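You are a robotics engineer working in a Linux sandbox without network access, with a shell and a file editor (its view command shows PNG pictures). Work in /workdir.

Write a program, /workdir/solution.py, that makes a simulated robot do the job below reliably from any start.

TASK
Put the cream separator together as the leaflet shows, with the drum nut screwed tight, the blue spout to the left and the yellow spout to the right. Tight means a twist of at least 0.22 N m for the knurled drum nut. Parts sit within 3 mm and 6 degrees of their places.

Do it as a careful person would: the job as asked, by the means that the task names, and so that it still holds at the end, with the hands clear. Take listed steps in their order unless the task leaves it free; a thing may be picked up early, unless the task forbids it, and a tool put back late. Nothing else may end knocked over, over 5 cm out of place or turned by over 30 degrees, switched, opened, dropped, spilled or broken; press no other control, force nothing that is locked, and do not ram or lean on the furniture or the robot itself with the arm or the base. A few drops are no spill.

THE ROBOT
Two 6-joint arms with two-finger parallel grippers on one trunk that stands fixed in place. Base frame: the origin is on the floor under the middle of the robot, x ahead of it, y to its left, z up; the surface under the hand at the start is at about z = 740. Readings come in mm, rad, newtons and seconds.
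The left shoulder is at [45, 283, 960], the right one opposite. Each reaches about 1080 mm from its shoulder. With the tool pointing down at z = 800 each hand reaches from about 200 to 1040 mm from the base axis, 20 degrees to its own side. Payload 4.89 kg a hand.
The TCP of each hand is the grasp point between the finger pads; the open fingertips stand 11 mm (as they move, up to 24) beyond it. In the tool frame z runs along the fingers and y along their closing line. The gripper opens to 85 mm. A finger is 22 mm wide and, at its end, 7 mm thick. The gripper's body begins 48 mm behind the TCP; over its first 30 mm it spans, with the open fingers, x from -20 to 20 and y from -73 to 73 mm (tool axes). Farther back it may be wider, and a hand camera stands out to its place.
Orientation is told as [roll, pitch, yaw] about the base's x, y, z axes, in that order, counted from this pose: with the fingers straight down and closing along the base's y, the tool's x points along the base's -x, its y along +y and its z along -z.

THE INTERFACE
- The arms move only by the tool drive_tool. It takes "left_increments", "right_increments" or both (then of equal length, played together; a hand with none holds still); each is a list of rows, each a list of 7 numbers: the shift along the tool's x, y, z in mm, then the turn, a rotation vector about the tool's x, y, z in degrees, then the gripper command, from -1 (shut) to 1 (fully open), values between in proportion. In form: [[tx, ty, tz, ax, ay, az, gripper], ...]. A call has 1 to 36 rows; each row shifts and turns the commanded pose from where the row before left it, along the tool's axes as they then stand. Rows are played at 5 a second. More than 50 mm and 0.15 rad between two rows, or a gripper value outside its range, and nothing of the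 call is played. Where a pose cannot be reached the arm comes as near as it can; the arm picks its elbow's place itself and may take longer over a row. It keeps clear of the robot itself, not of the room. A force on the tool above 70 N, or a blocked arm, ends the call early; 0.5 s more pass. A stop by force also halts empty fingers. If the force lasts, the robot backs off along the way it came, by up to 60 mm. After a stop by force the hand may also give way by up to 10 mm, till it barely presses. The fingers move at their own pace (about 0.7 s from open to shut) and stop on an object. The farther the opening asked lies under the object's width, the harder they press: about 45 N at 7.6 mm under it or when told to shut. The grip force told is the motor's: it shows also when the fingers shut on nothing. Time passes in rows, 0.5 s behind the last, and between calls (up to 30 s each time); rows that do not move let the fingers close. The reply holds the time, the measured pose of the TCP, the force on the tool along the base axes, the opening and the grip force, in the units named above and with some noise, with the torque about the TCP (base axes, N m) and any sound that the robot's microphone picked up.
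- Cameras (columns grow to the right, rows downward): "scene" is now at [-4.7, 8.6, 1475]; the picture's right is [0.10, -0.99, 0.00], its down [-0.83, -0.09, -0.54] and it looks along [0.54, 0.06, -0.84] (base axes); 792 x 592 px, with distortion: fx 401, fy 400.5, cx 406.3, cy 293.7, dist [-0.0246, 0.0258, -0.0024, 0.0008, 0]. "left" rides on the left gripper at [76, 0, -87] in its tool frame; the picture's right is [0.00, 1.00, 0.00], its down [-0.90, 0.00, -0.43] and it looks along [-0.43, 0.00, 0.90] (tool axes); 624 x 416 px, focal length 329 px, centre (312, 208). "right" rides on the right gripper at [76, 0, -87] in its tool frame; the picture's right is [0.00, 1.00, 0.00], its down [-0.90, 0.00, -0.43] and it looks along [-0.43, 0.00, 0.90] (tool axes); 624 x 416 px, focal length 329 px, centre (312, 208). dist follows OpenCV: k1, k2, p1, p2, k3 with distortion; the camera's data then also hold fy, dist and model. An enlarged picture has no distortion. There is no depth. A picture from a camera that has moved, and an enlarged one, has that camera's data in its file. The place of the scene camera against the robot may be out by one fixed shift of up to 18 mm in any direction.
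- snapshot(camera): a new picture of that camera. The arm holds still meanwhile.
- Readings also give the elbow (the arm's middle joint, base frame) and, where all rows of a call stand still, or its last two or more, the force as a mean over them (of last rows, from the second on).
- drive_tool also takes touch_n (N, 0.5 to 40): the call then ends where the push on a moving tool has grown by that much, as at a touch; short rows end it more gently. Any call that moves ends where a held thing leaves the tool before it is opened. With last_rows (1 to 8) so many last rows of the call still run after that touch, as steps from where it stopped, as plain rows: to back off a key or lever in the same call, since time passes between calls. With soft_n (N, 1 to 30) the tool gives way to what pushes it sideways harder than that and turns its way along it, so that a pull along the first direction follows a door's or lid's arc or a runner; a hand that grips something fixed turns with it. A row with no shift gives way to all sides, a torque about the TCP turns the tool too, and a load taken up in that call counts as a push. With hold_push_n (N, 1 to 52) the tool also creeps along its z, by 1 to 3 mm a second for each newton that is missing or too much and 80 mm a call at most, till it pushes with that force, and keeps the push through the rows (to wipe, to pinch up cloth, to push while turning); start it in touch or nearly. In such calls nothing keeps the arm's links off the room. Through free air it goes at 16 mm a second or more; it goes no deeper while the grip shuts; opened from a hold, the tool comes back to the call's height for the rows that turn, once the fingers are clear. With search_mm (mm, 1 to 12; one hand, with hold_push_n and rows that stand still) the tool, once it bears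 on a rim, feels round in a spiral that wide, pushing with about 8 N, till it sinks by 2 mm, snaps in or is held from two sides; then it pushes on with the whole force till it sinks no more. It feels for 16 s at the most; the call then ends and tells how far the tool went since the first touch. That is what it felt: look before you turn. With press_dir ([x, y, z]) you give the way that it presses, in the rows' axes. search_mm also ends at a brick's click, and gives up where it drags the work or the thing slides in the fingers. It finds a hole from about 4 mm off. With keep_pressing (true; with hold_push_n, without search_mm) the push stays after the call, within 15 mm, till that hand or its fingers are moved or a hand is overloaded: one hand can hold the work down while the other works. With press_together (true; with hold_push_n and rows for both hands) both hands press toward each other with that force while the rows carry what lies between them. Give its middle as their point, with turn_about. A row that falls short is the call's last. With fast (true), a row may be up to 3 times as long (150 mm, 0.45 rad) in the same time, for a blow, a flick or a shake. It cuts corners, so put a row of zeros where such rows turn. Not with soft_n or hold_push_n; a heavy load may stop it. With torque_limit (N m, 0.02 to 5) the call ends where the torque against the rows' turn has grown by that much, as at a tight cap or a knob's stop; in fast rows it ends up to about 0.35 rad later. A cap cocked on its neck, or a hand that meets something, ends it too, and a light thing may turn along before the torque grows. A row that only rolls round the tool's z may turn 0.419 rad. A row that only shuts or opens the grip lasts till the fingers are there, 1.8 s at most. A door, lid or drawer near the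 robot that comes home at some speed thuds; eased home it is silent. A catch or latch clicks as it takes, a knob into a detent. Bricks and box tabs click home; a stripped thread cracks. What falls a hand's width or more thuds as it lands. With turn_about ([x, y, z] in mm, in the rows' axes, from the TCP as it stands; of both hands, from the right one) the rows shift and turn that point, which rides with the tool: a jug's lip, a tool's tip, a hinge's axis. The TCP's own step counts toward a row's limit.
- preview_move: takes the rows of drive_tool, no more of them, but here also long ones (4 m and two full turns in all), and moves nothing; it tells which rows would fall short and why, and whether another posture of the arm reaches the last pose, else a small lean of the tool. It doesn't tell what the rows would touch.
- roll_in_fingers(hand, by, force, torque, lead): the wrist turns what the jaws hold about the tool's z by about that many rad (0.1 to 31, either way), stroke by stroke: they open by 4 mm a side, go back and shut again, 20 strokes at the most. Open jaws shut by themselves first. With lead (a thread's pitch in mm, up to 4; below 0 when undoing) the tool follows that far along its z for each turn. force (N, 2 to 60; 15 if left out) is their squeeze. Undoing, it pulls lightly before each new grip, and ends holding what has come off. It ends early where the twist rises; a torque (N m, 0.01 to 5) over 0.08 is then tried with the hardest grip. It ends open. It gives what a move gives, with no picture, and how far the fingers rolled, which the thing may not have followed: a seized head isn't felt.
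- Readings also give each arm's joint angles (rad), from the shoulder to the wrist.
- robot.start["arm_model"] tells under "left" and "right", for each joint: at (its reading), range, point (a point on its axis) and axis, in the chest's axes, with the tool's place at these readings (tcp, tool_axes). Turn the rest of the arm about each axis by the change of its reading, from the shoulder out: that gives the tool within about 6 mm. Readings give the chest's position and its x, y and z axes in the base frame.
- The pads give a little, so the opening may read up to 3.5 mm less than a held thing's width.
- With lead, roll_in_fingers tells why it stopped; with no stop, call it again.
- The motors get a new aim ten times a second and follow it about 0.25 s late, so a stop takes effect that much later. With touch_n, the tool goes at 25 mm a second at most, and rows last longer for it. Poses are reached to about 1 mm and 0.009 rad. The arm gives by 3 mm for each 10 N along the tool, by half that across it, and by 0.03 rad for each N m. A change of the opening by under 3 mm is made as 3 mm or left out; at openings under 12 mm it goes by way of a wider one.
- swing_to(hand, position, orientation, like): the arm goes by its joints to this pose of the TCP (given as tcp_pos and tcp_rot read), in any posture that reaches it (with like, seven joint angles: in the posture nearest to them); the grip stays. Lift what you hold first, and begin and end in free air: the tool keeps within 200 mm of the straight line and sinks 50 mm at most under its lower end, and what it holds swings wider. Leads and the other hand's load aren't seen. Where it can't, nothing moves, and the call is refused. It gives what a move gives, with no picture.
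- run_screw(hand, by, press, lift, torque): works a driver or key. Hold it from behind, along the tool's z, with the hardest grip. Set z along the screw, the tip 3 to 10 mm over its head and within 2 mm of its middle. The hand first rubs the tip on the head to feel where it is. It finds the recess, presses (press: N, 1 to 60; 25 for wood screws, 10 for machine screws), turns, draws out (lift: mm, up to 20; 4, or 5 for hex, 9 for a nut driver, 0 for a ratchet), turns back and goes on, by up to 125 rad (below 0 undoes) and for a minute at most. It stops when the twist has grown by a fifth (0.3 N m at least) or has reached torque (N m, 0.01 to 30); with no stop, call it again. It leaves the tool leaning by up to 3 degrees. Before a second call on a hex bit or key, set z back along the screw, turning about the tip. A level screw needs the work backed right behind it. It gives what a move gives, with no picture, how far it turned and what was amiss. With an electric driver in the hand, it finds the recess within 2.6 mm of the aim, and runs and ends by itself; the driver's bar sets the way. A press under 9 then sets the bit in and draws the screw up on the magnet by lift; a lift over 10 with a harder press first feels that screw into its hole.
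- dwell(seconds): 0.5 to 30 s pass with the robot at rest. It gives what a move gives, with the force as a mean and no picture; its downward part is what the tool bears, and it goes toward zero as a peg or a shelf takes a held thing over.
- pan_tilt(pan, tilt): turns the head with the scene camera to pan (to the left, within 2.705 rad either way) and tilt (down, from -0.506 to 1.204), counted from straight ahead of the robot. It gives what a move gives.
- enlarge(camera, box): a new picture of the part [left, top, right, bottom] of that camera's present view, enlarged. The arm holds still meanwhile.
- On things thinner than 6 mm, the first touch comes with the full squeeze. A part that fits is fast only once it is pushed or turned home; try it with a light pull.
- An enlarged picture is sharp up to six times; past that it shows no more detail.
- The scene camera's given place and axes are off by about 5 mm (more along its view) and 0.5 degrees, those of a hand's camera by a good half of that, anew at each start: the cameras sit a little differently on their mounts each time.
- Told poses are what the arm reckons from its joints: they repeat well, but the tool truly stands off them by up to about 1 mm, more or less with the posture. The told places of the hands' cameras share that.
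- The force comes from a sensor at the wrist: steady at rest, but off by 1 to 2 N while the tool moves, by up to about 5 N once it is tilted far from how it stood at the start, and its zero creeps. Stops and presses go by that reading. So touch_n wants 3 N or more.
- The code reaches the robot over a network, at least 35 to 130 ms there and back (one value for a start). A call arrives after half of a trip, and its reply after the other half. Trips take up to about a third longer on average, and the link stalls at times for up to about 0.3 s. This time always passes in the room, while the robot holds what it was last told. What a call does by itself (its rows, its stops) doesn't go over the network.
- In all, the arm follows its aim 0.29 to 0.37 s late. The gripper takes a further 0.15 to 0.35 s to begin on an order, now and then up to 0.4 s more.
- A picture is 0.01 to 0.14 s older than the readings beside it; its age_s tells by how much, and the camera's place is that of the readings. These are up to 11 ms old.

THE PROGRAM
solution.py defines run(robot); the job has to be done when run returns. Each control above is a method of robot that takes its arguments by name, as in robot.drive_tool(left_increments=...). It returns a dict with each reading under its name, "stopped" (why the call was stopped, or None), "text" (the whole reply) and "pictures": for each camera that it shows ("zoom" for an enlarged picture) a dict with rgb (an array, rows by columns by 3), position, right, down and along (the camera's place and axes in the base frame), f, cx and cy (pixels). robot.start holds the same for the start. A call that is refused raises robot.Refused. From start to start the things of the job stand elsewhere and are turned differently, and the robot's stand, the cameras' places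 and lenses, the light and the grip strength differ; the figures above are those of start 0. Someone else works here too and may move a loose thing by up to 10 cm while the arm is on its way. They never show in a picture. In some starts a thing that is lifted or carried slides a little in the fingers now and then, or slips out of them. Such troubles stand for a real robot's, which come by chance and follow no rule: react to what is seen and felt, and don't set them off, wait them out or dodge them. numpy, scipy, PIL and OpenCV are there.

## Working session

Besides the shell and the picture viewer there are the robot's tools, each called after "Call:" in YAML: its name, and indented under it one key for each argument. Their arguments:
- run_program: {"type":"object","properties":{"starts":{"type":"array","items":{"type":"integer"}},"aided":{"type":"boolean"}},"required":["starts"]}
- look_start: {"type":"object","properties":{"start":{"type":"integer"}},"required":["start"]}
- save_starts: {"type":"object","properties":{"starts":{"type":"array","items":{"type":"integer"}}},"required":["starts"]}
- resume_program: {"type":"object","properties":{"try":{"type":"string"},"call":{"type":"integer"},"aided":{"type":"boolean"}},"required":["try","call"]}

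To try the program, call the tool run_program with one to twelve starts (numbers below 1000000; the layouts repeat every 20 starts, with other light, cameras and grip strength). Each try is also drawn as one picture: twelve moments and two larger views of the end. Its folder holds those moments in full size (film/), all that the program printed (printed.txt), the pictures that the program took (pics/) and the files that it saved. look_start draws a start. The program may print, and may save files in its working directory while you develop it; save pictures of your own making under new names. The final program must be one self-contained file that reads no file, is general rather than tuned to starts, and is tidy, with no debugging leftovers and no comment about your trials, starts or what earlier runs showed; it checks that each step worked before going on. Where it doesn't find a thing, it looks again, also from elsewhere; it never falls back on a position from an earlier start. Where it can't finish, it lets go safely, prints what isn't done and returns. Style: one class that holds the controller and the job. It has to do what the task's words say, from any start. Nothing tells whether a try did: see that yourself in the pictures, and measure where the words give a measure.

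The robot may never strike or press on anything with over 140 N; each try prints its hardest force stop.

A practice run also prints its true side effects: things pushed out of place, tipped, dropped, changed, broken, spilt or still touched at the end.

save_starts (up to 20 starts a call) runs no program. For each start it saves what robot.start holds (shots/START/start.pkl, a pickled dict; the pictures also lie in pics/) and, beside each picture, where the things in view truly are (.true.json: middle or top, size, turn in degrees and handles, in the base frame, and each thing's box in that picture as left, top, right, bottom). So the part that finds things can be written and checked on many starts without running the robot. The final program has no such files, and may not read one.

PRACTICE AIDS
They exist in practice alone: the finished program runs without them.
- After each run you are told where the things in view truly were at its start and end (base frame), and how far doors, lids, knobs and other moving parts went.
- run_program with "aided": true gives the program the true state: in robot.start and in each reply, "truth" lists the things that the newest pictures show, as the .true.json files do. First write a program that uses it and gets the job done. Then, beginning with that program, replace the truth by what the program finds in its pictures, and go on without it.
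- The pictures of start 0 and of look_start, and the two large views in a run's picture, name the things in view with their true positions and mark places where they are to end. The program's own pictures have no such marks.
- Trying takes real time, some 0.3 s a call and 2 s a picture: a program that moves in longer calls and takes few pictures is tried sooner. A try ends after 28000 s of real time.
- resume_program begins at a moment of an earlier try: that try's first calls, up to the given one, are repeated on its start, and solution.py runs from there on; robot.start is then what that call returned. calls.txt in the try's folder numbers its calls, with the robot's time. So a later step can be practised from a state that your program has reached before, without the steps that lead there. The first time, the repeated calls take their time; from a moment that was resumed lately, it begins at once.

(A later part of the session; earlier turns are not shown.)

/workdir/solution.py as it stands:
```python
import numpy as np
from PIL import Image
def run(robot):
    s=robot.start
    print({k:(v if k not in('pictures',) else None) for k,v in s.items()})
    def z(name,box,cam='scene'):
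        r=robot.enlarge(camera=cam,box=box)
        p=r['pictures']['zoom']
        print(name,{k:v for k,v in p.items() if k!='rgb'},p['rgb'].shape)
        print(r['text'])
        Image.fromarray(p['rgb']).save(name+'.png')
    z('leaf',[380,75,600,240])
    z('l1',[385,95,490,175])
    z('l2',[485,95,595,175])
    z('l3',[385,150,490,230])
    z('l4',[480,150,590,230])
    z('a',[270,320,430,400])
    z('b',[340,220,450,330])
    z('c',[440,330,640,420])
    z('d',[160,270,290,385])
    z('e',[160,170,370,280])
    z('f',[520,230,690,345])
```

View /workdir/t.png

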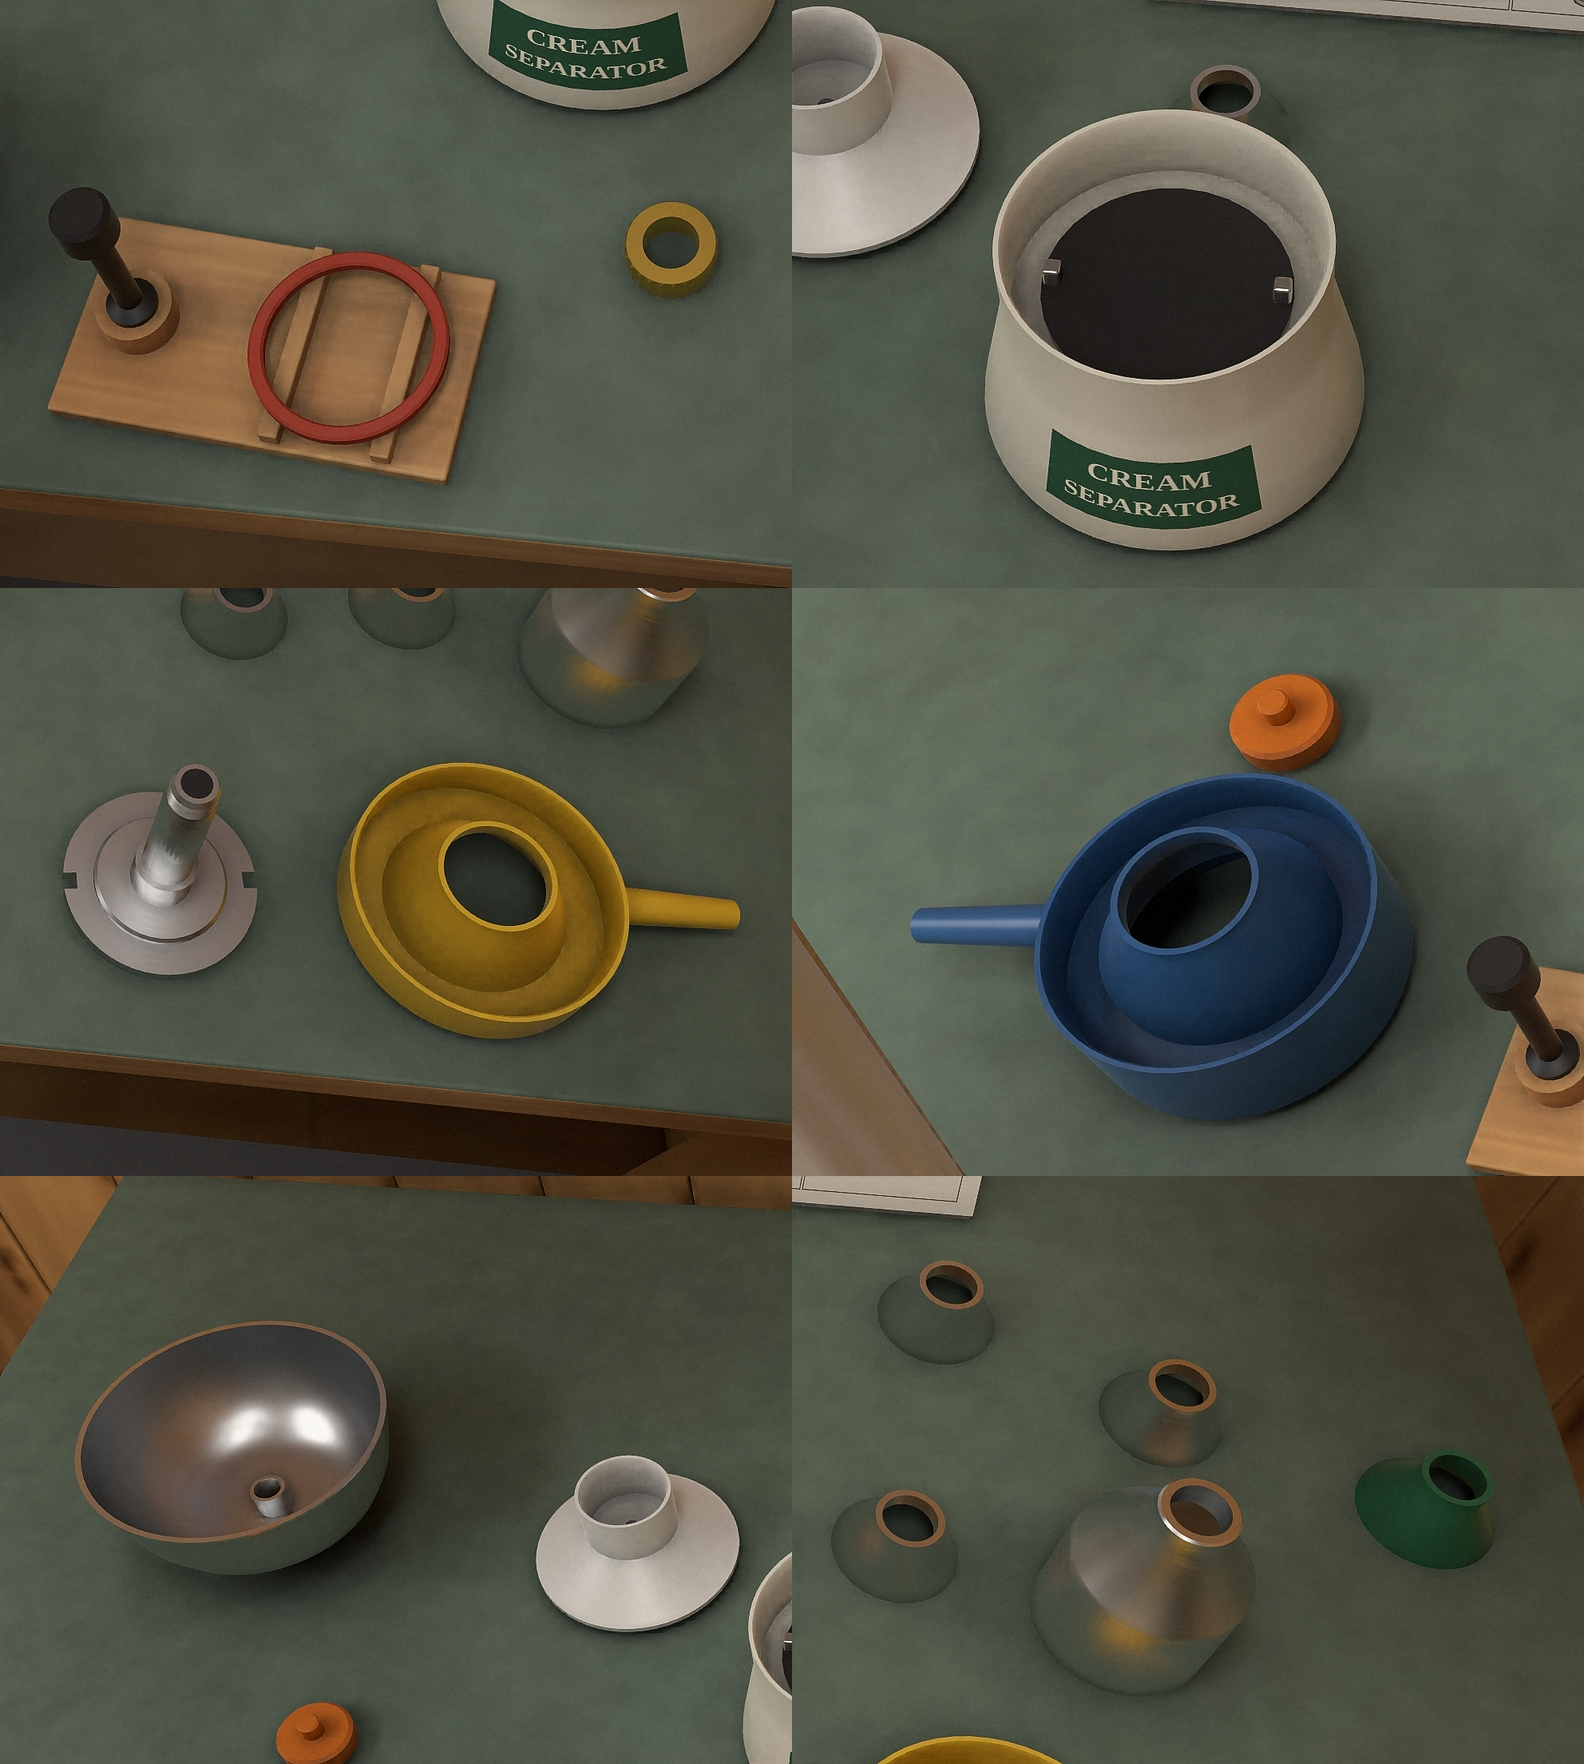

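View /workdir/t0.png

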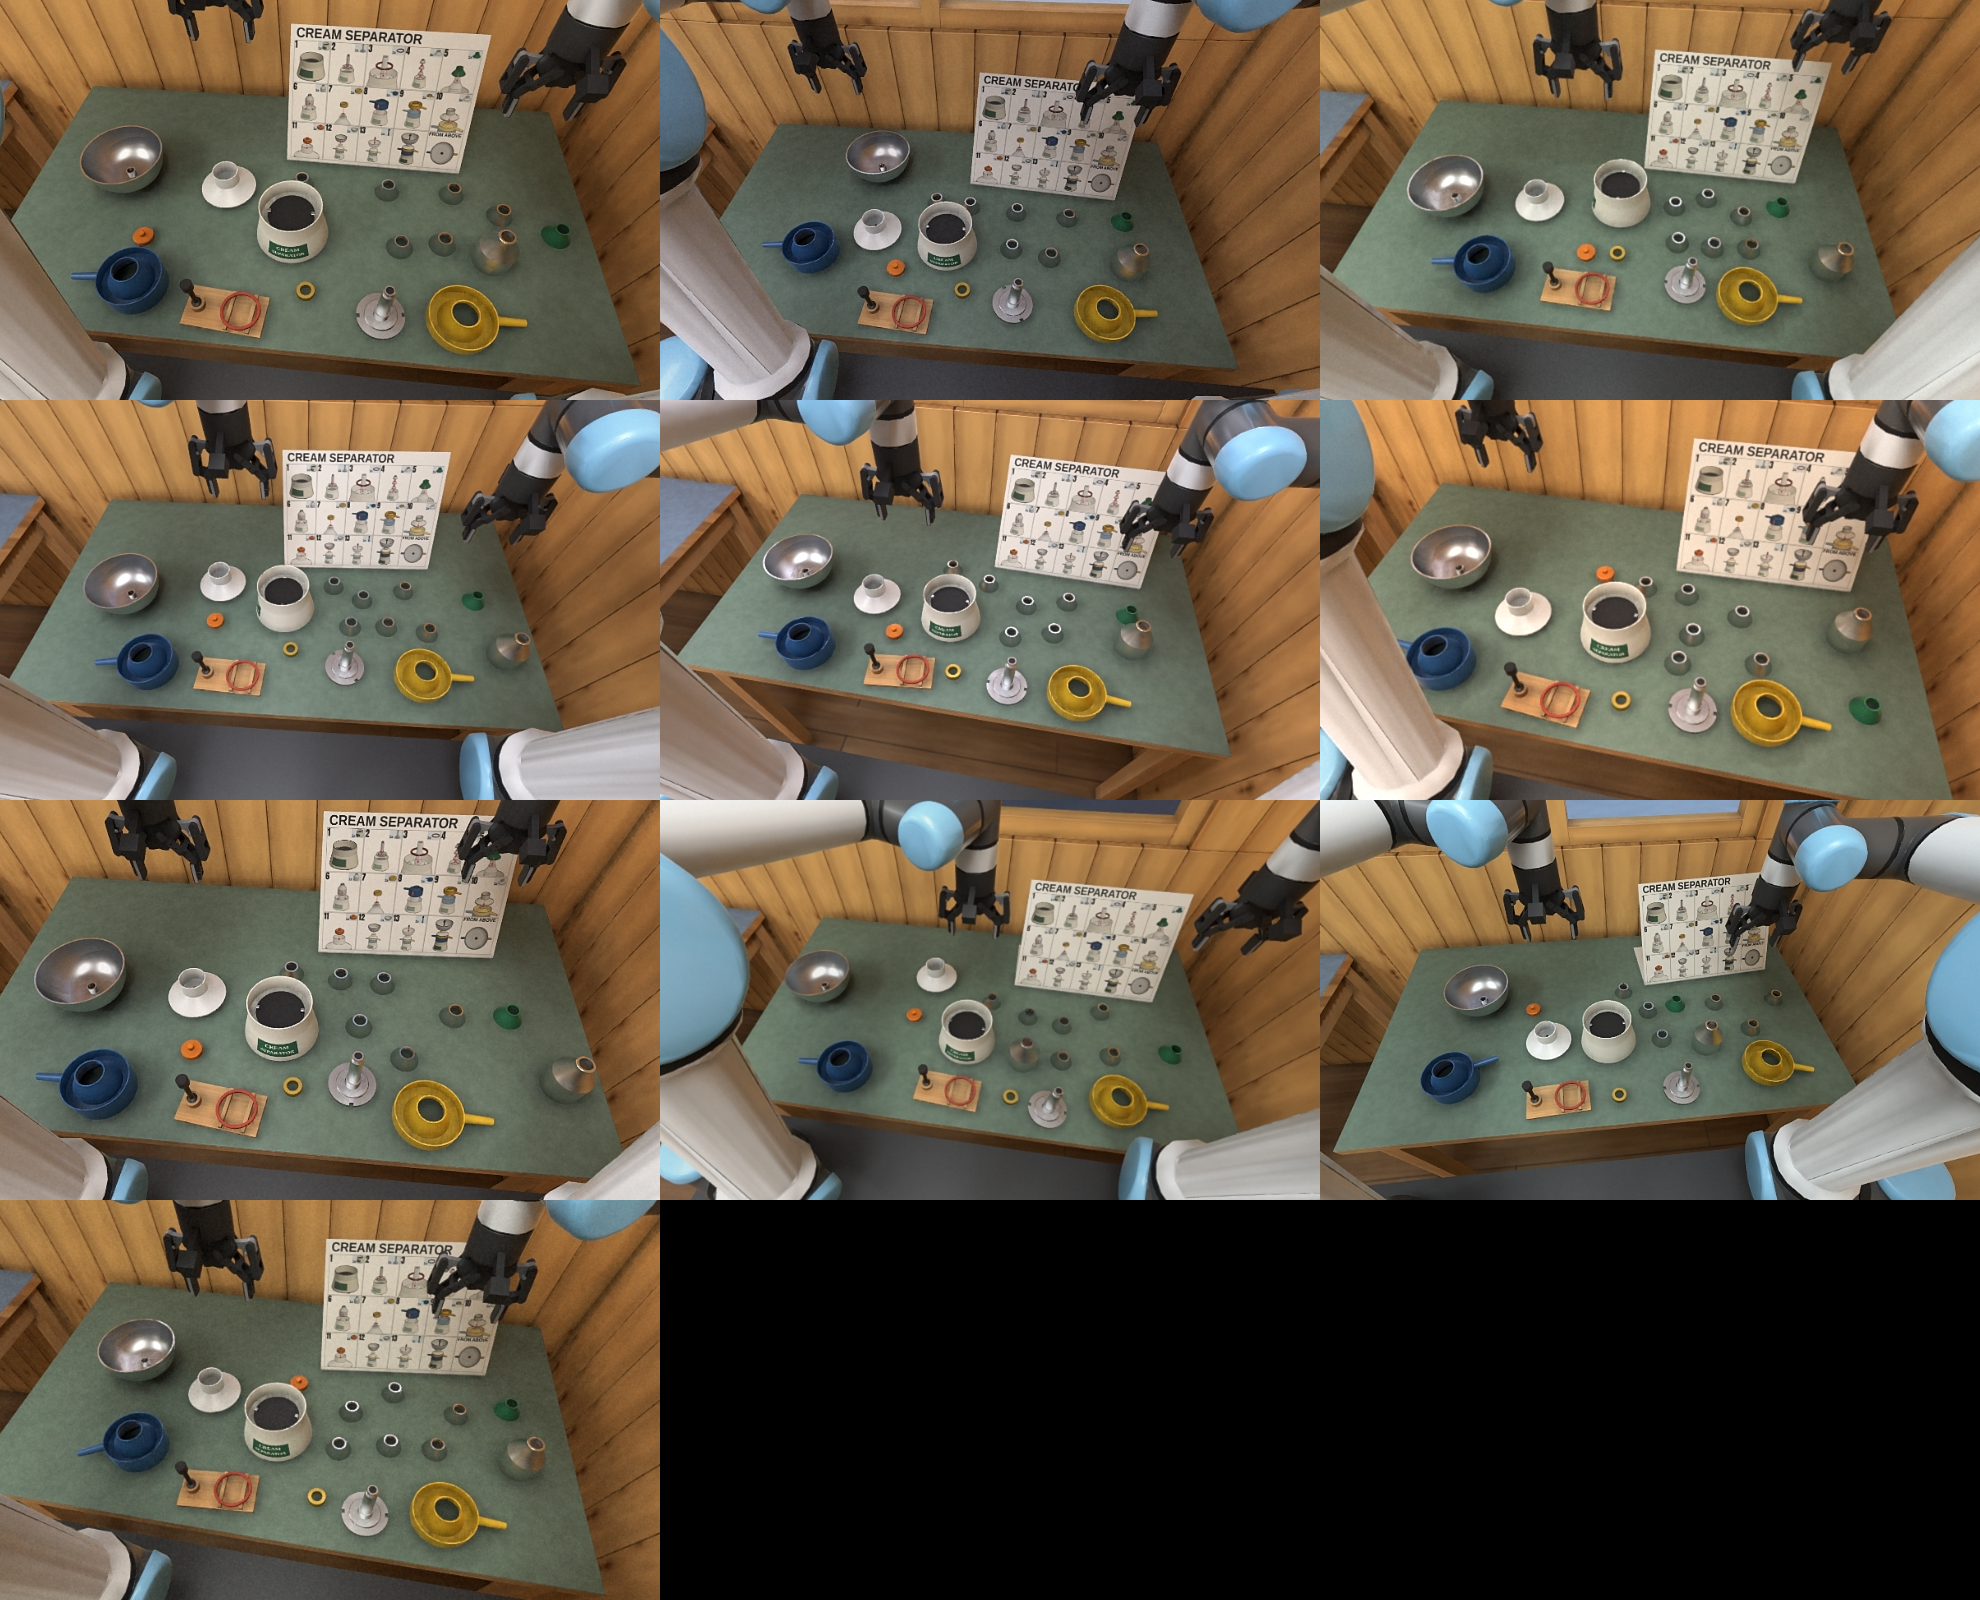

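View /workdir/t1.png

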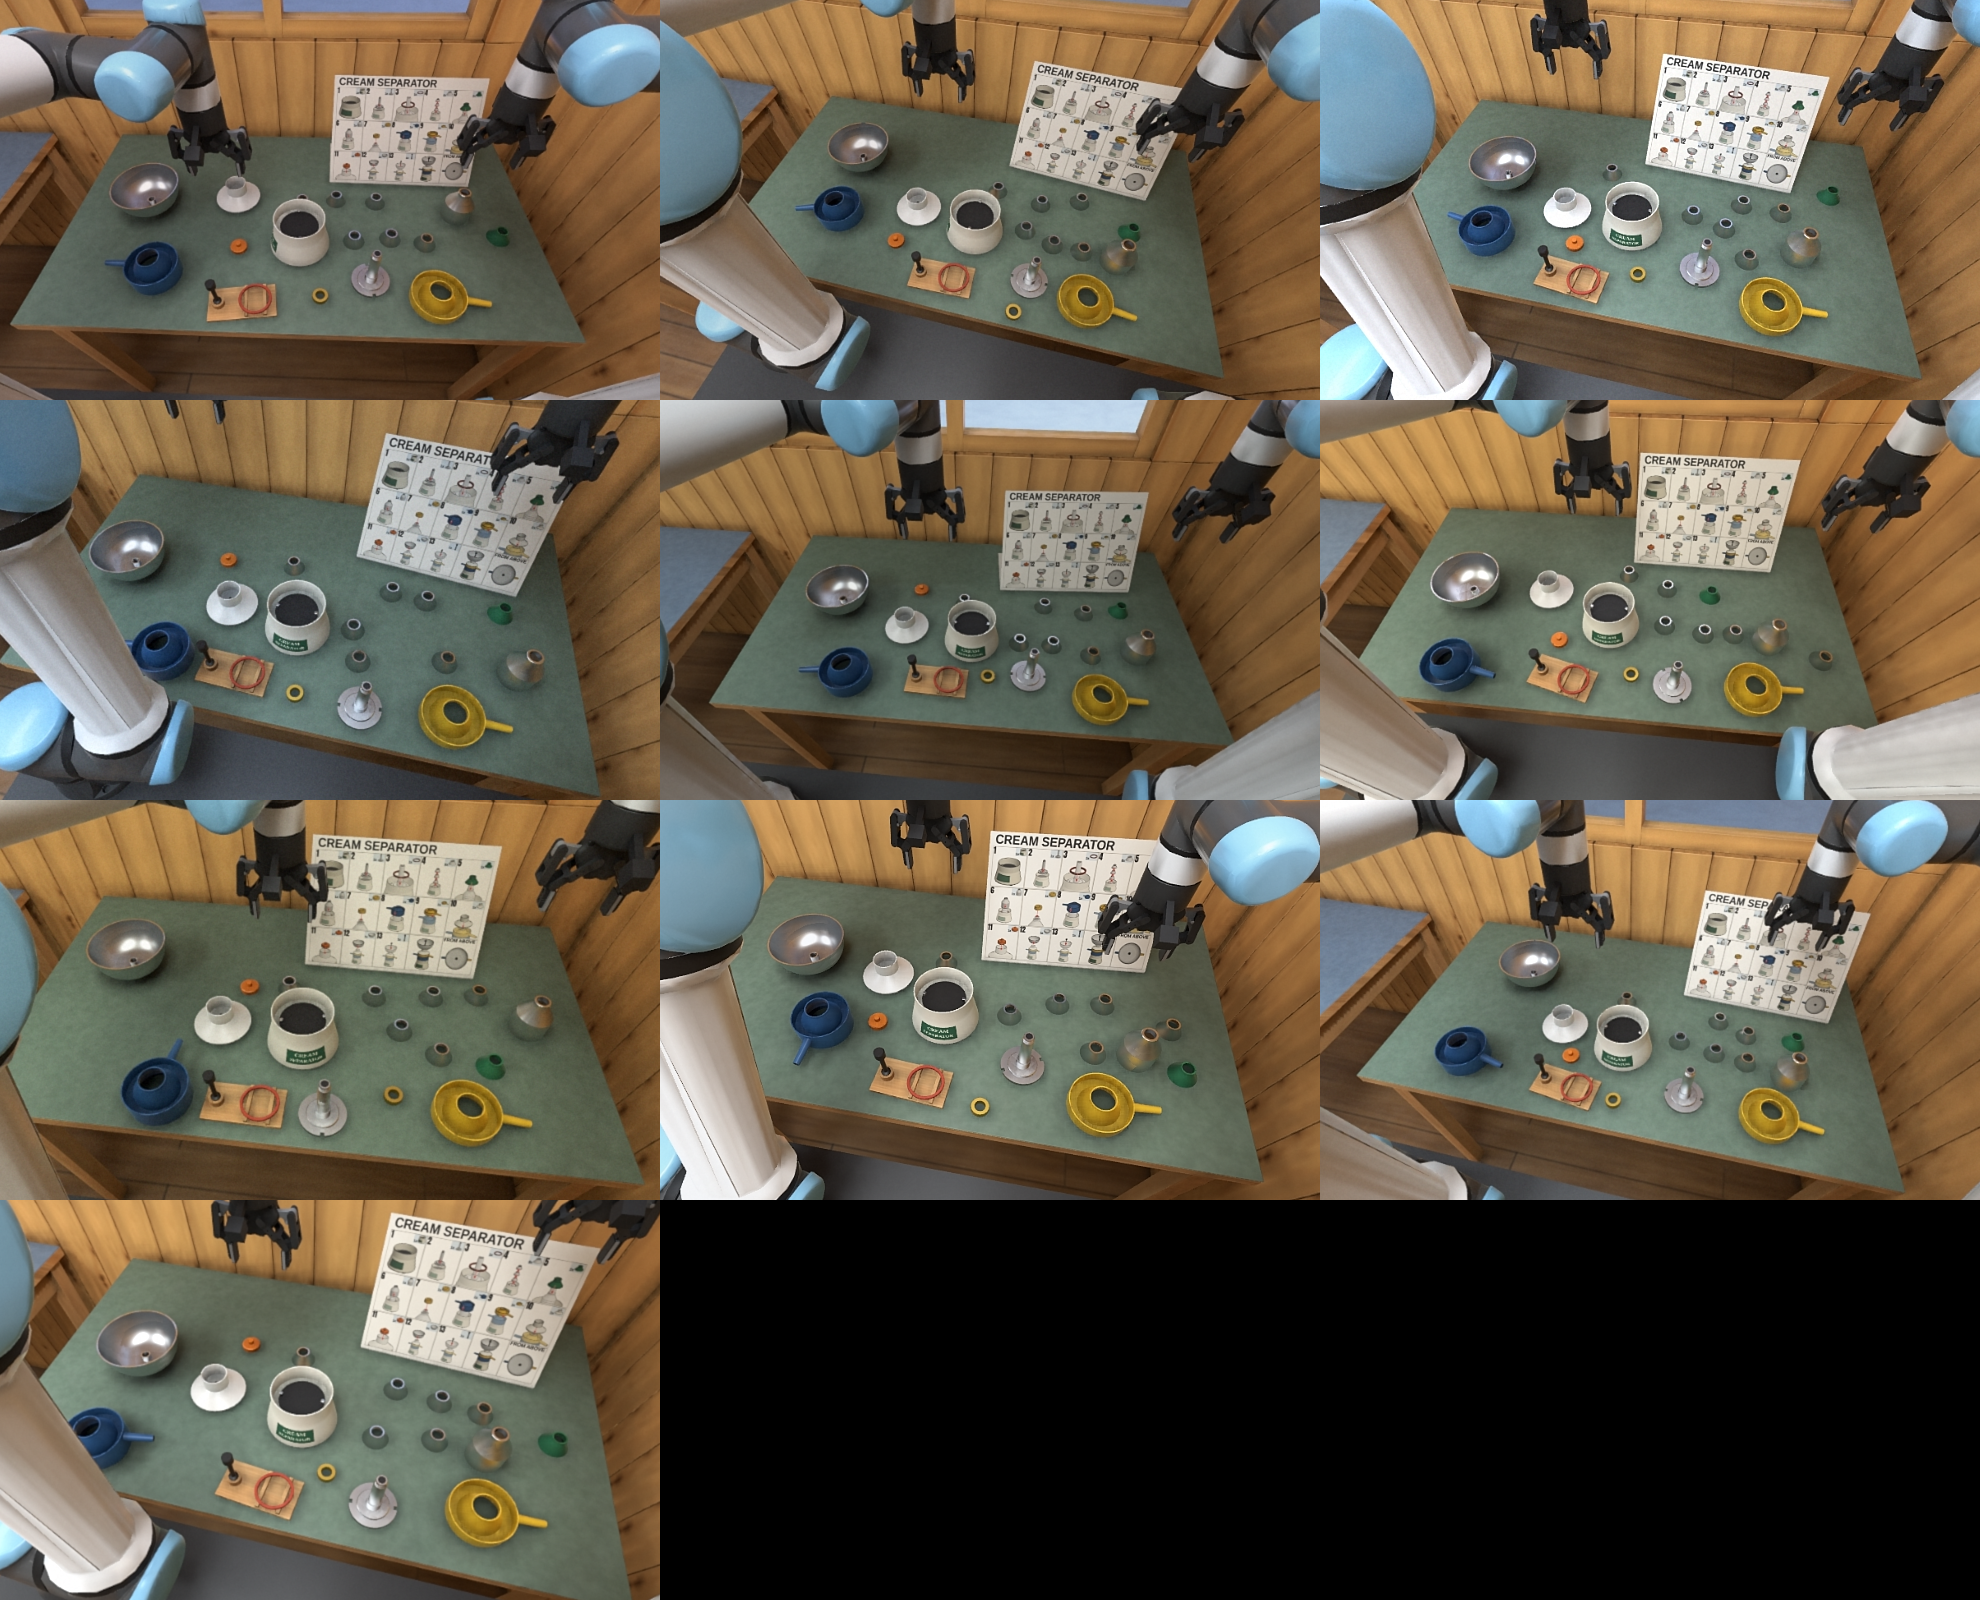

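```bash
cd /workdir; mkdir -p dev; python3 - <<'E'
import json,pickle,collections
S=collections.defaultdict(set)
for i in range(20):
    s=pickle.load(open(f'/workdir/shots/{i}/start.pkl','rb'))
    for c in ('scene','left','right'):
        for x in json.load(open(f'/workdir/shots/{i}/pics/000_{c}.true.json'))['things']:
            S[x['name']].add((tuple(x['size']),tuple(x['foot_top_z'])))
    p=s['pictures']
    print(i,p['left']['f'],p['right']['f'],p['left']['cx'],p['scene']['f'],p['scene'].get('dist'),list(p['left'].keys()) if i==0 else '', s['left_tcp_rot'],s['right_tcp_rot'])
for k,v in S.items(): print(k,v)
E
cat runs/001_start0/calls.txt | head -5
cat > dev/lib0.py <<'E'
import numpy as np, pickle, time
from PIL import Image
from scipy.spatial.transform import Rotation as Rot
R0=np.diag([-1.,1,-1])
def ori(yaw=0,tilt=0):
    # tilt>0: fingers lean forward (away from camera side)
    return Rot.from_euler('z',yaw,degrees=True).as_matrix()@Rot.from_euler('y',-tilt,degrees=True).as_matrix()@R0
class B:
    def __init__(s,robot):
        s.r=robot; s.last=robot.start; s.g={'left':1.,'right':1.}; s.n=0; s.log=[]
        s.truth=robot.start.get('truth')
    def pose(s,h):
        return np.array(s.last[h+'_tcp_pos'],float),Rot.from_euler('xyz',s.last[h+'_tcp_rot']).as_matrix()@R0
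    def call(s,name,**k):
        t=time.time()
        r=getattr(s.r,name)(**k)
        if 'left_tcp_pos' in r: s.last=r
        s.dt=time.time()-t
        return r
    def move(s,h,p,R=None,g=None,step=45,settle=0,**k):
        p0,Ra=s.pose(h); R=Ra if R is None else R
        if g is not None: s.g[h]=g
        rv=Rot.from_matrix(Ra.T@R).as_rotvec(); d=np.array(p,float)-p0
        n=max(1,int(np.ceil(max(np.linalg.norm(d)/step,np.linalg.norm(rv)/0.14))))
        rows=[];Rc=Ra
        for i in range(n):
            rows.append([*(Rc.T@d/n),*np.degrees(rv/n),s.g[h]]); Rc=Rc@Rot.from_rotvec(rv/n).as_matrix()
        rows+=[[0,0,0,0,0,0,s.g[h]]]*settle
        for i in range(0,len(rows),36):
            r=s.call('drive_tool',**{h+'_increments':[[float(v) for v in x] for x in rows[i:i+36]]},**k)
            if r['stopped']: print('STOP',r['stopped']); break
        return r
    def grip(s,h,w,n=5):
        s.g[h]=float(np.clip(w/42.5-1,-1,1))
        return s.call('drive_tool',**{h+'_increments':[[0,0,0,0,0,0,s.g[h]]]*n})
    def err(s,h,p,R):
        p0,Ra=s.pose(h); return np.round(p0-p,2),np.round(np.degrees(Rot.from_matrix(Ra@R.T).as_rotvec()),2)
    def cam(s,h):
        p,R=s.pose(h); return p+R@[76,0,-87],R@np.array([[0,1,0],[-.9026,0,-.4305],[-.4305,0,.9026]]).T
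    def shot(s,h,name,pt=None,rad=None):
        if pt is None: r=s.call('snapshot',camera=h); p=r['pictures'][h]
        else:
            c,M=s.cam(h); q=M.T@(np.array(pt)-c); u=312+329*q[0]/q[2]; v=208+329*q[1]/q[2]; e=max(35,329*rad/q[2])
            box=[int(max(0,u-e*1.5)),int(max(0,v-e)),int(min(624,u+e*1.5)),int(min(416,v+e))]
            r=s.call('enlarge',camera=h,box=box); p=r['pictures']['zoom']
        p=dict(p); p['tcp']=s.pose(h) if h!='scene' else None; p['hand']=h; p['truth']=r.get('truth')
        pickle.dump(p,open(name+'.pkl','wb')); Image.fromarray(p['rgb']).save(name+'.png')
        return p
    def view(s,h,pt,dist,yaw=0,tilt=0):
        R=ori(yaw,tilt); c=np.array(pt,float)-dist*(R@[-.4305,0,.9026]); return c-R@[76,0,-87],R
    def T(s,name,i=0):
        return [t for t in s.truth if t['name']==name][i]
E
cat > dev/e1.py <<'E'
def run(robot):
    b=B(robot)
    def look(h,name,pt,dist,yaw,tilt,rad):
        p,R=b.view(h,pt,dist,yaw,tilt)
        r=b.move(h,p,R,settle=1); t=b.dt
        e=b.err(h,p,R)
        b.shot(h,name,pt,rad)
        print(name,np.round(p),'err',*e,'t',round(t,2),round(b.dt,2),list(r['pictures']),r['clock'],r[h+'_joint angles'])
    m=[470,100,830]
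    for i,(d,y,t) in enumerate([(260,0,0),(260,-70,0),(260,70,0),(260,-140,0),(330,0,-25),(260,0,30),(260,-90,30)]):
        look('left',f'Lm{i}',m,d,y,t,85)
    print(b.last['text'])
    for nm,pt,rad,d in [('cham',[584,266,775],75,270),('bowl',[596,506,790],105,300),('float',[427,423,755],30,230),('blue',[310,429,780],85,280),('plug',[275,258,790],55,280),('seal',[273,176,759],50,260),('nut',[335,55,748],25,260)]:
        for j,(y,t) in enumerate([(0,-20),(-90 if nm not in('cham','bowl') else 0,30)]):
            look('left',f'L{nm}{j}',pt,d+30*j,y,t,rad)
    b.move('left',[450,400,1080],ori())
    for i,(d,y,t) in enumerate([(260,0,0),(260,70,0),(260,-60,0),(260,140,0),(330,0,-25),(260,90,30)]):
        look('right',f'Rm{i}',m,d,y,t,85)
    for nm,pt,rad,d in [('base',[295,-92,800],75,290),('disc',[456,-133,753],36,230),('hood',[443,-322,786],60,260),('part',[516,-473,755],38,230),('yel',[299,-271,765],85,270)]:
        for j,(y,t) in enumerate([(0,-20),(90 if nm in('base','yel') else 0,30)]):
            look('right',f'R{nm}{j}',pt,d+30*j,y,t,rad)
E
cat dev/lib0.py dev/e1.py > solution.py
```

```text
0 328.6 328.6 312.0 401.0 [-0.0246  0.0258 -0.0024  0.0008  0.    ] ['position', 'right', 'down', 'along', 'f', 'cx', 'cy', 'age_s', 'rgb'] [0.0, 0.0, 0.0] [0.0, -0.002, 0.0]
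1 328.6 328.6 312.0 335.0 [-0.0246  0.0258 -0.0024  0.0008  0.    ]  [0.0, -0.001, 0.0] [0.002, 0.0, 0.0]
2 328.6 328.6 312.0 350.3 [-0.0246  0.0258 -0.0024  0.0008  0.    ]  [-0.002, -0.002, -0.002] [0.0, 0.0, 0.002]
3 328.6 328.6 312.0 325.8 [-0.0246  0.0258 -0.0024  0.0008  0.    ]  [0.0, 0.0, 0.0] [-0.002, 0.0, 0.002]
4 328.6 328.6 312.0 356.2 [-0.0246  0.0258 -0.0024  0.0008  0.    ]  [0.0, -0.002, 0.0] [0.0, 0.0, 0.0]
5 328.6 328.6 312.0 412.0 [-0.0246  0.0258 -0.0024  0.0008  0.    ]  [0.0, 0.0, 0.0] [0.0, 0.0, 0.0]
6 328.6 328.6 312.0 415.7 [-0.0246  0.0258 -0.0024  0.0008  0.    ]  [0.0, -0.002, 0.0] [0.0, 0.0, 0.0]
7 328.6 328.6 312.0 310.8 [-0.0246  0.0258 -0.0024  0.0008  0.    ]  [0.0, 0.0, 0.0] [0.0, 0.002, 0.0]
8 328.6 328.6 312.0 314.6 [-0.0246  0.0258 -0.0024  0.0008  0.    ]  [0.0, 0.0, 0.0] [0.0, 0.0, 0.0]
9 328.6 328.6 312.0 383.7 [-0.0246  0.0258 -0.0024  0.0008  0.    ]  [0.0, 0.001, 0.0] [0.0, 0.0, 0.0]
10 328.6 328.6 312.0 349.8 [-0.0246  0.0258 -0.0024  0.0008  0.    ]  [0.0, 0.0, 0.0] [0.0, 0.0, 0.0]
11 328.6 328.6 312.0 315.5 [-0.0246  0.0258 -0.0024  0.0008  0.    ]  [0.0, 0.0, 0.0] [0.0, 0.0, 0.0]
12 328.6 328.6 312.0 363.0 [-0.0246  0.0258 -0.0024  0.0008  0.    ]  [0.0, 0.0, 0.0] [0.0, 0.0, 0.0]
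13 328.6 328.6 312.0 365.4 [-0.0246  0.0258 -0.0024  0.0008  0.    ]  [0.0, 0.0, 0.0] [-0.003, -0.002, 0.0]
14 328.6 328.6 312.0 326.4 [-0.0246  0.0258 -0.0024  0.0008  0.    ]  [0.0, 0.0, 0.0] [0.0, 0.0, 0.0]
15 328.6 328.6 312.0 315.0 [-0.0246  0.0258 -0.0024  0.0008  0.    ]  [0.0, 0.0, 0.002] [-0.002, -0.002, 0.002]
16 328.6 328.6 312.0 424.9 [-0.0246  0.0258 -0.0024  0.0008  0.    ]  [0.0, 0.0, 0.0] [0.0, 0.0, 0.002]
17 328.6 328.6 312.0 386.1 [-0.0246  0.0258 -0.0024  0.0008  0.    ]  [0.0, -0.002, 0.0] [0.002, 0.002, 0.0]
18 328.6 328.6 312.0 342.0 [-0.0246  0.0258 -0.0024  0.0008  0.    ]  [0.0, 0.0, 0.0] [0.0, 0.0, 0.0]
19 328.6 328.6 312.0 397.2 [-0.0246  0.0258 -0.0024  0.0008  0.    ]  [0.0, 0.0, 0.0] [0.0, 0.0, 0.0]
separator motor {((156.0, 156.0, 104.0), (740.0, 844.0))}
drum base {((94.0, 94.0, 119.0), (740.0, 859.0))}
rubber seal {((78.0, 78.0, 6.0), (756.0, 762.0))}
cone disc {((59.0, 59.0, 27.0), (740.0, 767.0))}
parting disc {((63.0, 63.0, 30.0), (740.0, 770.0))}
drum hood {((78.0, 78.0, 92.0), (740.0, 832.0))}
skim milk spout {((186.0, 128.0, 74.0), (740.0, 814.0))}
cream spout {((186.0, 128.0, 46.0), (740.0, 786.0))}
float chamber {((128.0, 128.0, 62.0), (740.0, 802.0))}
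float {((44.0, 44.0, 24.0), (740.0, 764.0))}
milk bowl {((182.0, 182.0, 82.0), (740.0, 822.0))}
1 0.1 s enlarge
2 0.4 s enlarge
3 0.8 s enlarge
4 1.2 s enlarge
5 1.5 s enlarge
```

Call:
run_program:
  starts: [0]
  aided: true

```text
start 0: the program ran to its end; ended at 123 s after 75 calls; force stops 0; side effects: none; picture: runs/003_start0/film.png
truly, at the start (base frame, mm): separator motor middle [470.0, 100.0, 792.0], turned -90.0 degrees; drum base middle [295.0, -92.0, 799.0], turned -84.0 degrees; rubber seal middle [273.0, 176.0, 759.0], turned -95.0 degrees; cone disc middle [456.0, -133.0, 753.0], turned -81.0 degrees; cone disc middle [608.0, -107.0, 753.0], turned 73.0 degrees; cone disc middle [472.0, -225.0, 753.0], turned -77.0 degrees; cone disc middle [559.0, -359.0, 753.0], turned -50.0 degrees; cone disc middle [611.0, 94.0, 753.0], turned 35.0 degrees; cone disc middle [612.0, -256.0, 753.0], turned 150.0 degrees; parting disc middle [516.0, -473.0, 755.0], turned -49.0 degrees; drum hood middle [443.0, -322.0, 786.0], turned -89.0 degrees; skim milk spout middle [310.0, 429.0, 777.0], turned 93.0 degrees; cream spout middle [299.0, -271.0, 763.0], turned -87.0 degrees; float chamber middle [584.0, 266.0, 771.0], turned -5.0 degrees; float middle [427.0, 423.0, 752.0], turned -173.0 degrees; milk bowl middle [596.0, 506.0, 781.0], turned 113.0 degrees
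truly, at the end (base frame, mm): separator motor middle [470.0, 100.0, 792.0], turned -90.0 degrees; drum base middle [295.0, -92.0, 799.0], turned -84.0 degrees; rubber seal middle [273.0, 176.0, 759.0], turned -95.0 degrees; cone disc middle [456.0, -133.0, 753.0], turned -81.0 degrees; cone disc middle [608.0, -107.0, 753.0], turned 73.0 degrees; cone disc middle [472.0, -225.0, 753.0], turned -77.0 degrees; cone disc middle [559.0, -359.0, 753.0], turned -50.0 degrees; cone disc middle [611.0, 94.0, 753.0], turned 35.0 degrees; cone disc middle [612.0, -256.0, 753.0], turned 150.0 degrees; parting disc middle [516.0, -473.0, 755.0], turned -49.0 degrees; drum hood middle [443.0, -322.0, 786.0], turned -89.0 degrees; skim milk spout middle [310.0, 429.0, 777.0], turned 93.0 degrees; cream spout middle [299.0, -271.0, 763.0], turned -87.0 degrees; float chamber middle [584.0, 266.0, 771.0], turned -5.0 degrees; float middle [427.0, 423.0, 752.0], turned -173.0 degrees; milk bowl middle [596.0, 506.0, 781.0], turned 113.0 degrees
, -1.682]
Lnut0 [352.  55. 899.] err [-0.85  0.   -0.36] [0.38 0.11 0.15] t 2.0 0.5 [] 65.2 [0.517, 0.204, 0.0, 1.962, 1.855, 1.405, 0.494]
Lnut1 [335. 185. 875.] err [ 0.7  -0.28 -0.72] [-0.2  -0.15 -0.04] t 2.35 0.77 [] 69.0 [-0.075, -0.246, 0.0, 2.63, 2.344, 1.045, -1.656]
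Rm0 [434. 100. 978.] err [-0.37 -0.4   0.32] [ 0.   -0.11  0.  ] t 1.93 0.8 [] 75.3 [0.737, 0.38, 0.0, 1.543, 1.923, 1.571, 0.737]
Rm1 [458.  66. 978.] err [ 0.69 -0.24  0.02] [ 0.29  0.14 -0.21] t 1.85 0.47 [] 78.2 [0.667, 0.353, 0.0, 1.581, 1.934, 1.566, -0.55]
Rm2 [452. 131. 978.] err [-0.63 -0.12  0.22] [-0.19  0.09  0.41] t 2.76 0.86 [] 82.8 [0.754, 0.464, 0.0, 1.417, 1.876, 1.573, 1.794]
Rm3 [498.  77. 978.] err [-2.392e+01  2.740e+01  2.000e-02] [2.500e-01 1.000e-02 8.461e+01] t 1.95 0.52 [] 85.7 [0.7, 0.443, 0.0, 1.449, 1.892, 1.567, 3.063]
Rm4 [ 499.  100. 1049.] err [ 0.26 -0.1   0.08] [-0.26  0.1   0.12] t 3.26 0.87 [] 90.5 [0.586, 0.642, 0.0, 0.918, 1.187, 1.339, 0.541]
Rm5 [470.  -5. 940.] err [ 0.   -0.15 -0.13] [ 0.19 -0.25 -0.13] t 2.37 0.53 [] 94.3 [0.353, 0.197, 0.0, 2.058, 2.459, 1.08, -1.166]
Rbase0 [309. -92. 981.] err [ 0.13 -0.3   0.98] [-0.    0.11  0.23] t 2.38 0.85 [] 98.0 [0.489, -0.028, 0.0, 1.977, 1.635, 1.41, 0.459]
Rbase1 [ 295. -246.  944.] err [ 0.    0.8  -0.01] [-0.09 -0.1  -0.05] t 2.41 0.69 [] 101.8 [-0.365, -0.7, 0.0, 2.559, 1.658, 1.086, -1.984]
Rdisc0 [ 476. -133.  874.] err [-0.42 -0.6  -1.3 ] [-0.21  0.28 -0.04] t 2.6 1.03 [] 105.5 [0.286, 0.349, 0.0, 1.836, 1.845, 1.475, 0.272]
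Rdisc1 [ 351. -133.  863.] err [0.15 0.2  0.57] [ 0.1  -0.19 -0.06] t 1.65 0.49 [] 108.0 [0.623, 0.103, 0.0, 2.587, 3.133, 1.868, 0.557]
Rhood0 [ 460. -322.  937.] err [-0.95  0.3   0.04] [ 0.27 -0.   -0.38] t 1.58 0.45 [] 110.6 [-0.079, 0.079, 0.0, 1.984, 1.714, 1.59, -0.07]
Rhood1 [ 313. -322.  913.] err [22.58 -0.9   2.88] [-0.1   7.48 -0.05] t 1.42 0.83 [] 112.9 [-0.213, -0.738, 0.0, 2.765, 2.41, 1.492, -0.197]
Rpart0 [ 536. -473.  876.] err [ 0.58  1.3  -0.8 ] [0.11 0.17 0.3 ] t 1.48 0.44 [] 115.3 [-0.333, 0.318, 0.0, 1.874, 1.857, 1.684, -0.318]
Rpart1 [ 411. -473.  865.] err [ 7.65 -0.3   1.37] [-0.15  3.07 -0.2 ] t 1.76 0.55 [] 117.6 [-0.761, -0.22, 0.0, 2.78, 2.915, 1.257, -0.702]
Ryel0 [ 315. -271.  926.] err [-0.99 -0.4   0.19] [-0.11 -0.    0.15] t 1.66 0.92 [] 120.0 [0.044, -0.229, 0.0, 2.295, 1.717, 1.559, 0.04]
Ryel1 [ 299. -409.  898.] err [ 3.1  29.02  5.42] [ -8.27   8.25 -17.61] t 2.12 0.55 [] 123.1 [-0.777, -0.639, 0.0, 2.594, 1.686, 1.302, -2.044]
```

```bash
cd /workdir; head -c 5200 runs/003_start0/printed.txt; cat > dev/mont.py <<'E'
import sys
from PIL import Image, ImageDraw
def mont(files,out='/workdir/t.png',cols=3,w=624):
    ims=[Image.open(f).convert('RGB') for f in files]
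    h=int(w*ims[0].size[1]/ims[0].size[0])
    W=Image.new('RGB',(w*cols,h*((len(ims)+cols-1)//cols)))
    for i,m in enumerate(ims):
        m=m.resize((w,h),Image.LANCZOS); ImageDraw.Draw(m).text((3,3),files[i].split('/')[-1],fill=(255,255,0))
        W.paste(m,((i%cols)*w,(i//cols)*h))
    W.save(out)
if __name__=='__main__':
    mont(sys.argv[3:],cols=int(sys.argv[1]),w=int(sys.argv[2]))
E
cd runs/003_start0; python3 ../../dev/mont.py 3 624 Lm0.png Lm4.png Lm5.png Lcham?.png Lbowl?.png Lfloat1.png Lblue?.png Lplug?.png
```

```text
Lm0 [434. 100. 978.] err [ 0.43 -0.2   0.32] [0. 0. 0.] t 1.34 0.6 [] 2.1 [0.433, 0.044, 0.0, 1.96, 2.005, 1.571, 0.433]
Lm1 [458. 134. 978.] err [ 0.09  0.24 -0.08] [-0.25  0.03  0.1 ] t 1.87 0.81 [] 5.1 [0.344, 0.037, 0.0, 1.97, 2.007, 1.567, -0.876]
Lm2 [458.  66. 978.] err [-0.21 -0.34 -0.08] [ 0.27 -0.1  -0.1 ] t 2.79 0.47 [] 9.9 [0.475, 0.138, 0.0, 1.857, 1.993, 1.576, 1.695]
Lm3 [498. 123. 978.] err [-17.22 -24.6    0.12] [ -0.32   0.15 -67.31] t 1.93 0.87 [] 13.0 [0.394, 0.131, 0.0, 1.864, 1.99, 1.567, 3.06]
Lm4 [ 499.  100. 1049.] err [-0.94  0.2  -0.72] [-0.   -0.08 -0.17] t 3.3 1.14 [] 18.2 [0.319, 0.321, 0.0, 1.391, 1.297, 1.44, 0.288]
Lm5 [365. 100. 940.] err [ 0.25 -0.2   0.17] [-0.1   0.03 -0.06] t 1.67 0.56 [] 20.8 [0.677, -0.061, 0.0, 2.412, 2.775, 1.888, 0.607]
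Lm6 [470. 205. 940.] err [-0.6   0.65  0.67] [-0.02 -0.2  -0.01] t 2.43 0.9 [] 24.3 [-0.101, -0.049, 0.0, 2.243, 2.14, 1.049, -1.688]
clock: 24.3
left_tcp_pos: [469.4, 205.6, 940.6]
left_tcp_rot: [0.004, -0.524, -1.573]
left_wrist_force: [-0.3, 0.3, -1.2]
left_moment: [-0.12, -0.02, 0.01]
left_width: 85.2
left_finger_force: 0.2
left_joint angles: [-0.101, -0.049, 0.0, 2.243, 2.14, 1.049, -1.688]
left_elbow: [39.9, 411.1, 1384.0]
right_tcp_pos: [527.7, -291.5, 1061.7]
right_tcp_rot: [0.0, -0.002, 0.0]
right_wrist_force: [-0.3, -0.6, -0.2]
right_moment: [0.07, -0.02, 0.01]
right_width: 85.2
right_finger_force: 0.1
right_joint angles: [-0.012, -0.042, 0.0, 1.82, 1.78, 1.571, -0.012]
right_elbow: [42.0, -412.9, 1385.0]
left joints allow a turn about the tool's z of: [1.222, -4.712]
chest position: [-0.1, -0.1, 960.1]
chest axes: [[1.0, 0.0, 0.0], [0.0, 1.0, 0.0], [0.0, 0.0, 1.0]]
head pan, tilt: [0.105, 0.995]
Lcham0 [600. 266. 936.] err [ 0.51 -0.7  -0.11] [ 0.27 -0.12  0.02] t 2.58 0.59 [] 28.1 [0.035, 0.417, 0.0, 1.55, 1.62, 1.564, 0.035]
Lcham1 [446. 266. 908.] err [0.02 0.3  0.32] [0.15 0.21 0.09] t 1.62 1.08 [] 30.6 [0.075, -0.105, 0.0, 2.606, 3.019, 1.611, 0.066]
Lbowl0 [609. 506. 981.] err [-0.51 -0.8  -0.38] [-0.22 -0.12 -0.15] t 1.7 0.51 [] 33.2 [-0.347, 0.368, 0.0, 1.503, 1.543, 1.684, -0.332]
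Lbowl1 [433. 506. 940.] err [0.54 0.6  0.32] [ 0.   -0.19  0.  ] t 1.69 0.9 [] 35.8 [-0.857, -0.435, 0.0, 2.639, 2.566, 1.18, -0.785]
Lfloat0 [447. 423. 876.] err [-0.82 -0.1   0.  ] [0.27 0.4  0.02] t 1.62 0.74 [] 38.3 [-0.293, 0.12, 0.0, 2.128, 1.908, 1.676, -0.274]
Lfloat1 [427. 528. 865.] err [ 0.7   0.25 -0.63] [-0.2  -0.25  0.07] t 2.29 0.9 [] 42.1 [-0.876, 0.084, 0.0, 2.246, 1.913, 1.239, -2.517]
Lblue0 [325. 429. 951.] err [-0.03  0.   -0.07] [0.22 0.11 0.04] t 2.69 0.62 [] 45.9 [-0.419, -0.321, 0.0, 2.295, 1.651, 1.714, -0.396]
Lblue1 [310. 575. 918.] err [ 0.7  -0.16 -0.35] [-0.19 -0.1   0.05] t 2.49 0.99 [] 49.6 [-1.204, -0.178, 0.0, 2.295, 1.62, 1.388, -2.82]
Lplug0 [290. 258. 961.] err [-1.03 -0.1  -0.07] [ 0.22 -0.12 -0.08] t 2.68 0.52 [] 53.4 [0.091, -0.325, 0.0, 2.262, 1.592, 1.543, 0.086]
Lplug1 [275. 404. 928.] err [  5.7  -57.26  12.15] [15.22 15.16 32.63] t 1.79 0.85 [] 56.1 [-0.579, -0.784, 0.0, 2.534, 1.583, 1.372, -1.545]
Lseal0 [290. 176. 910.] err [0.15 0.2  0.24] [ 0.05 -0.   -0.13] t 1.9 0.59 [] 58.9 [0.319, -0.12, 0.0, 2.262, 1.808, 1.466, 0.298]
Lseal1 [273. 306. 886.] err [  4.1  -27.38   5.28] [ 7.73  8.07 17.5 ] t 2.0 0.77 [] 62.1 [-0.422, -0.75, 0.0, 2.686, 1.778, 1.216, -1.682]
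Lnut0 [352.  55. 899.] err [-0.85  0.   -0.36] [0.38 0.11 0.15] t 2.0 0.5 [] 65.2 [0.517, 0.204, 0.0, 1.962, 1.855, 1.405, 0.494]
Lnut1 [335. 185. 875.] err [ 0.7  -0.28 -0.72] [-0.2  -0.15 -0.04] t 2.35 0.77 [] 69.0 [-0.075, -0.246, 0.0, 2.63, 2.344, 1.045, -1.656]
Rm0 [434. 100. 978.] err [-0.37 -0.4   0.32] [ 0.   -0.11  0.  ] t 1.93 0.8 [] 75.3 [0.737, 0.38, 0.0, 1.543, 1.923, 1.571, 0.737]
Rm1 [458.  66. 978.] err [ 0.69 -0.24  0.02] [ 0.29  0.14 -0.21] t 1.85 0.47 [] 78.2 [0.667, 0.353, 0.0, 1.581, 1.934, 1.566, -0.55]
Rm2 [452. 131. 978.] err [-0.63 -0.12  0.22] [-0.19  0.09  0.41] t 2.76 0.86 [] 82.8 [0.754, 0.464, 0.0, 1.417, 1.876, 1.573, 1.794]
Rm3 [498.  77. 978.] err [-2.392e+01  2.740e+01  2.000e-02] [2.500e-01 1.000e-02 8.461e+01] t 1.95 0.52 [] 85.7 [0.7, 0.443, 0.0, 1.449, 1.892, 1.567, 3.063]
Rm4 [ 499.  100. 1049.] err [ 0.26 -0.1   0.08] [-0.26  0.1   0.12] t 3.26 0.87 [] 90.5 [0.586, 0.642, 0.0, 0.918, 1.187, 1.339, 0.541]
Rm5 [470.  -5. 940.] err [ 0.   -0.15 -0.13] [ 0.19 -0.25 -0.13] t 2.37 0.53 [] 94.3 [0.353, 0.197, 0.0, 2.058, 2.459, 1.08, -1.166]
Rbase0 [309. -92. 981.] err [ 0.13 -0.3   0.98] [-0.    0.11  0.23] t 2.38 0.85 [] 98.0 [0.489, -0.028, 0.0, 1.977, 1.635, 1.41, 0.459]
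Rbase1 [ 295. -246.  944.] err [ 0.    0.8  -0.01] [-0.09 -0.1  -0.05] t 2.41 0.69 [] 101.8 [-0.365, -0.7, 0.0, 2.559, 1.658, 1.086, -1.984]
Rdisc0 [ 476. -133.  874.] err [-0.42 -0.6  -1.3 ] [-0.21  0.28 -0.04] t 2.6 1.03 [] 105.5 [0.286, 0.349, 0.0, 1.836, 1.845, 1.475, 0.272]
Rdisc1 [ 351. -133.  863.] err [0.15 0.2  0.57] [ 0.1  -0.19 -0.06] t 1.65 0.49 [] 108.0 [0.623, 0.103, 0.0, 2.587, 3.133, 1.868, 0.557]
Rhood0 [ 460. -322.  937.] err [-0.95  0.3   0.04] [ 0.27 -0.   -0.38] t 1.58 0.45 [] 110.6 [-0.079, 0.079, 0.0, 1.984, 1.714, 1.59, -0.07]
Rhood1 [ 313. -322.  913.] err [22.58 -0.9   2.88] [-0.1   7.48 -0.05] t 
```

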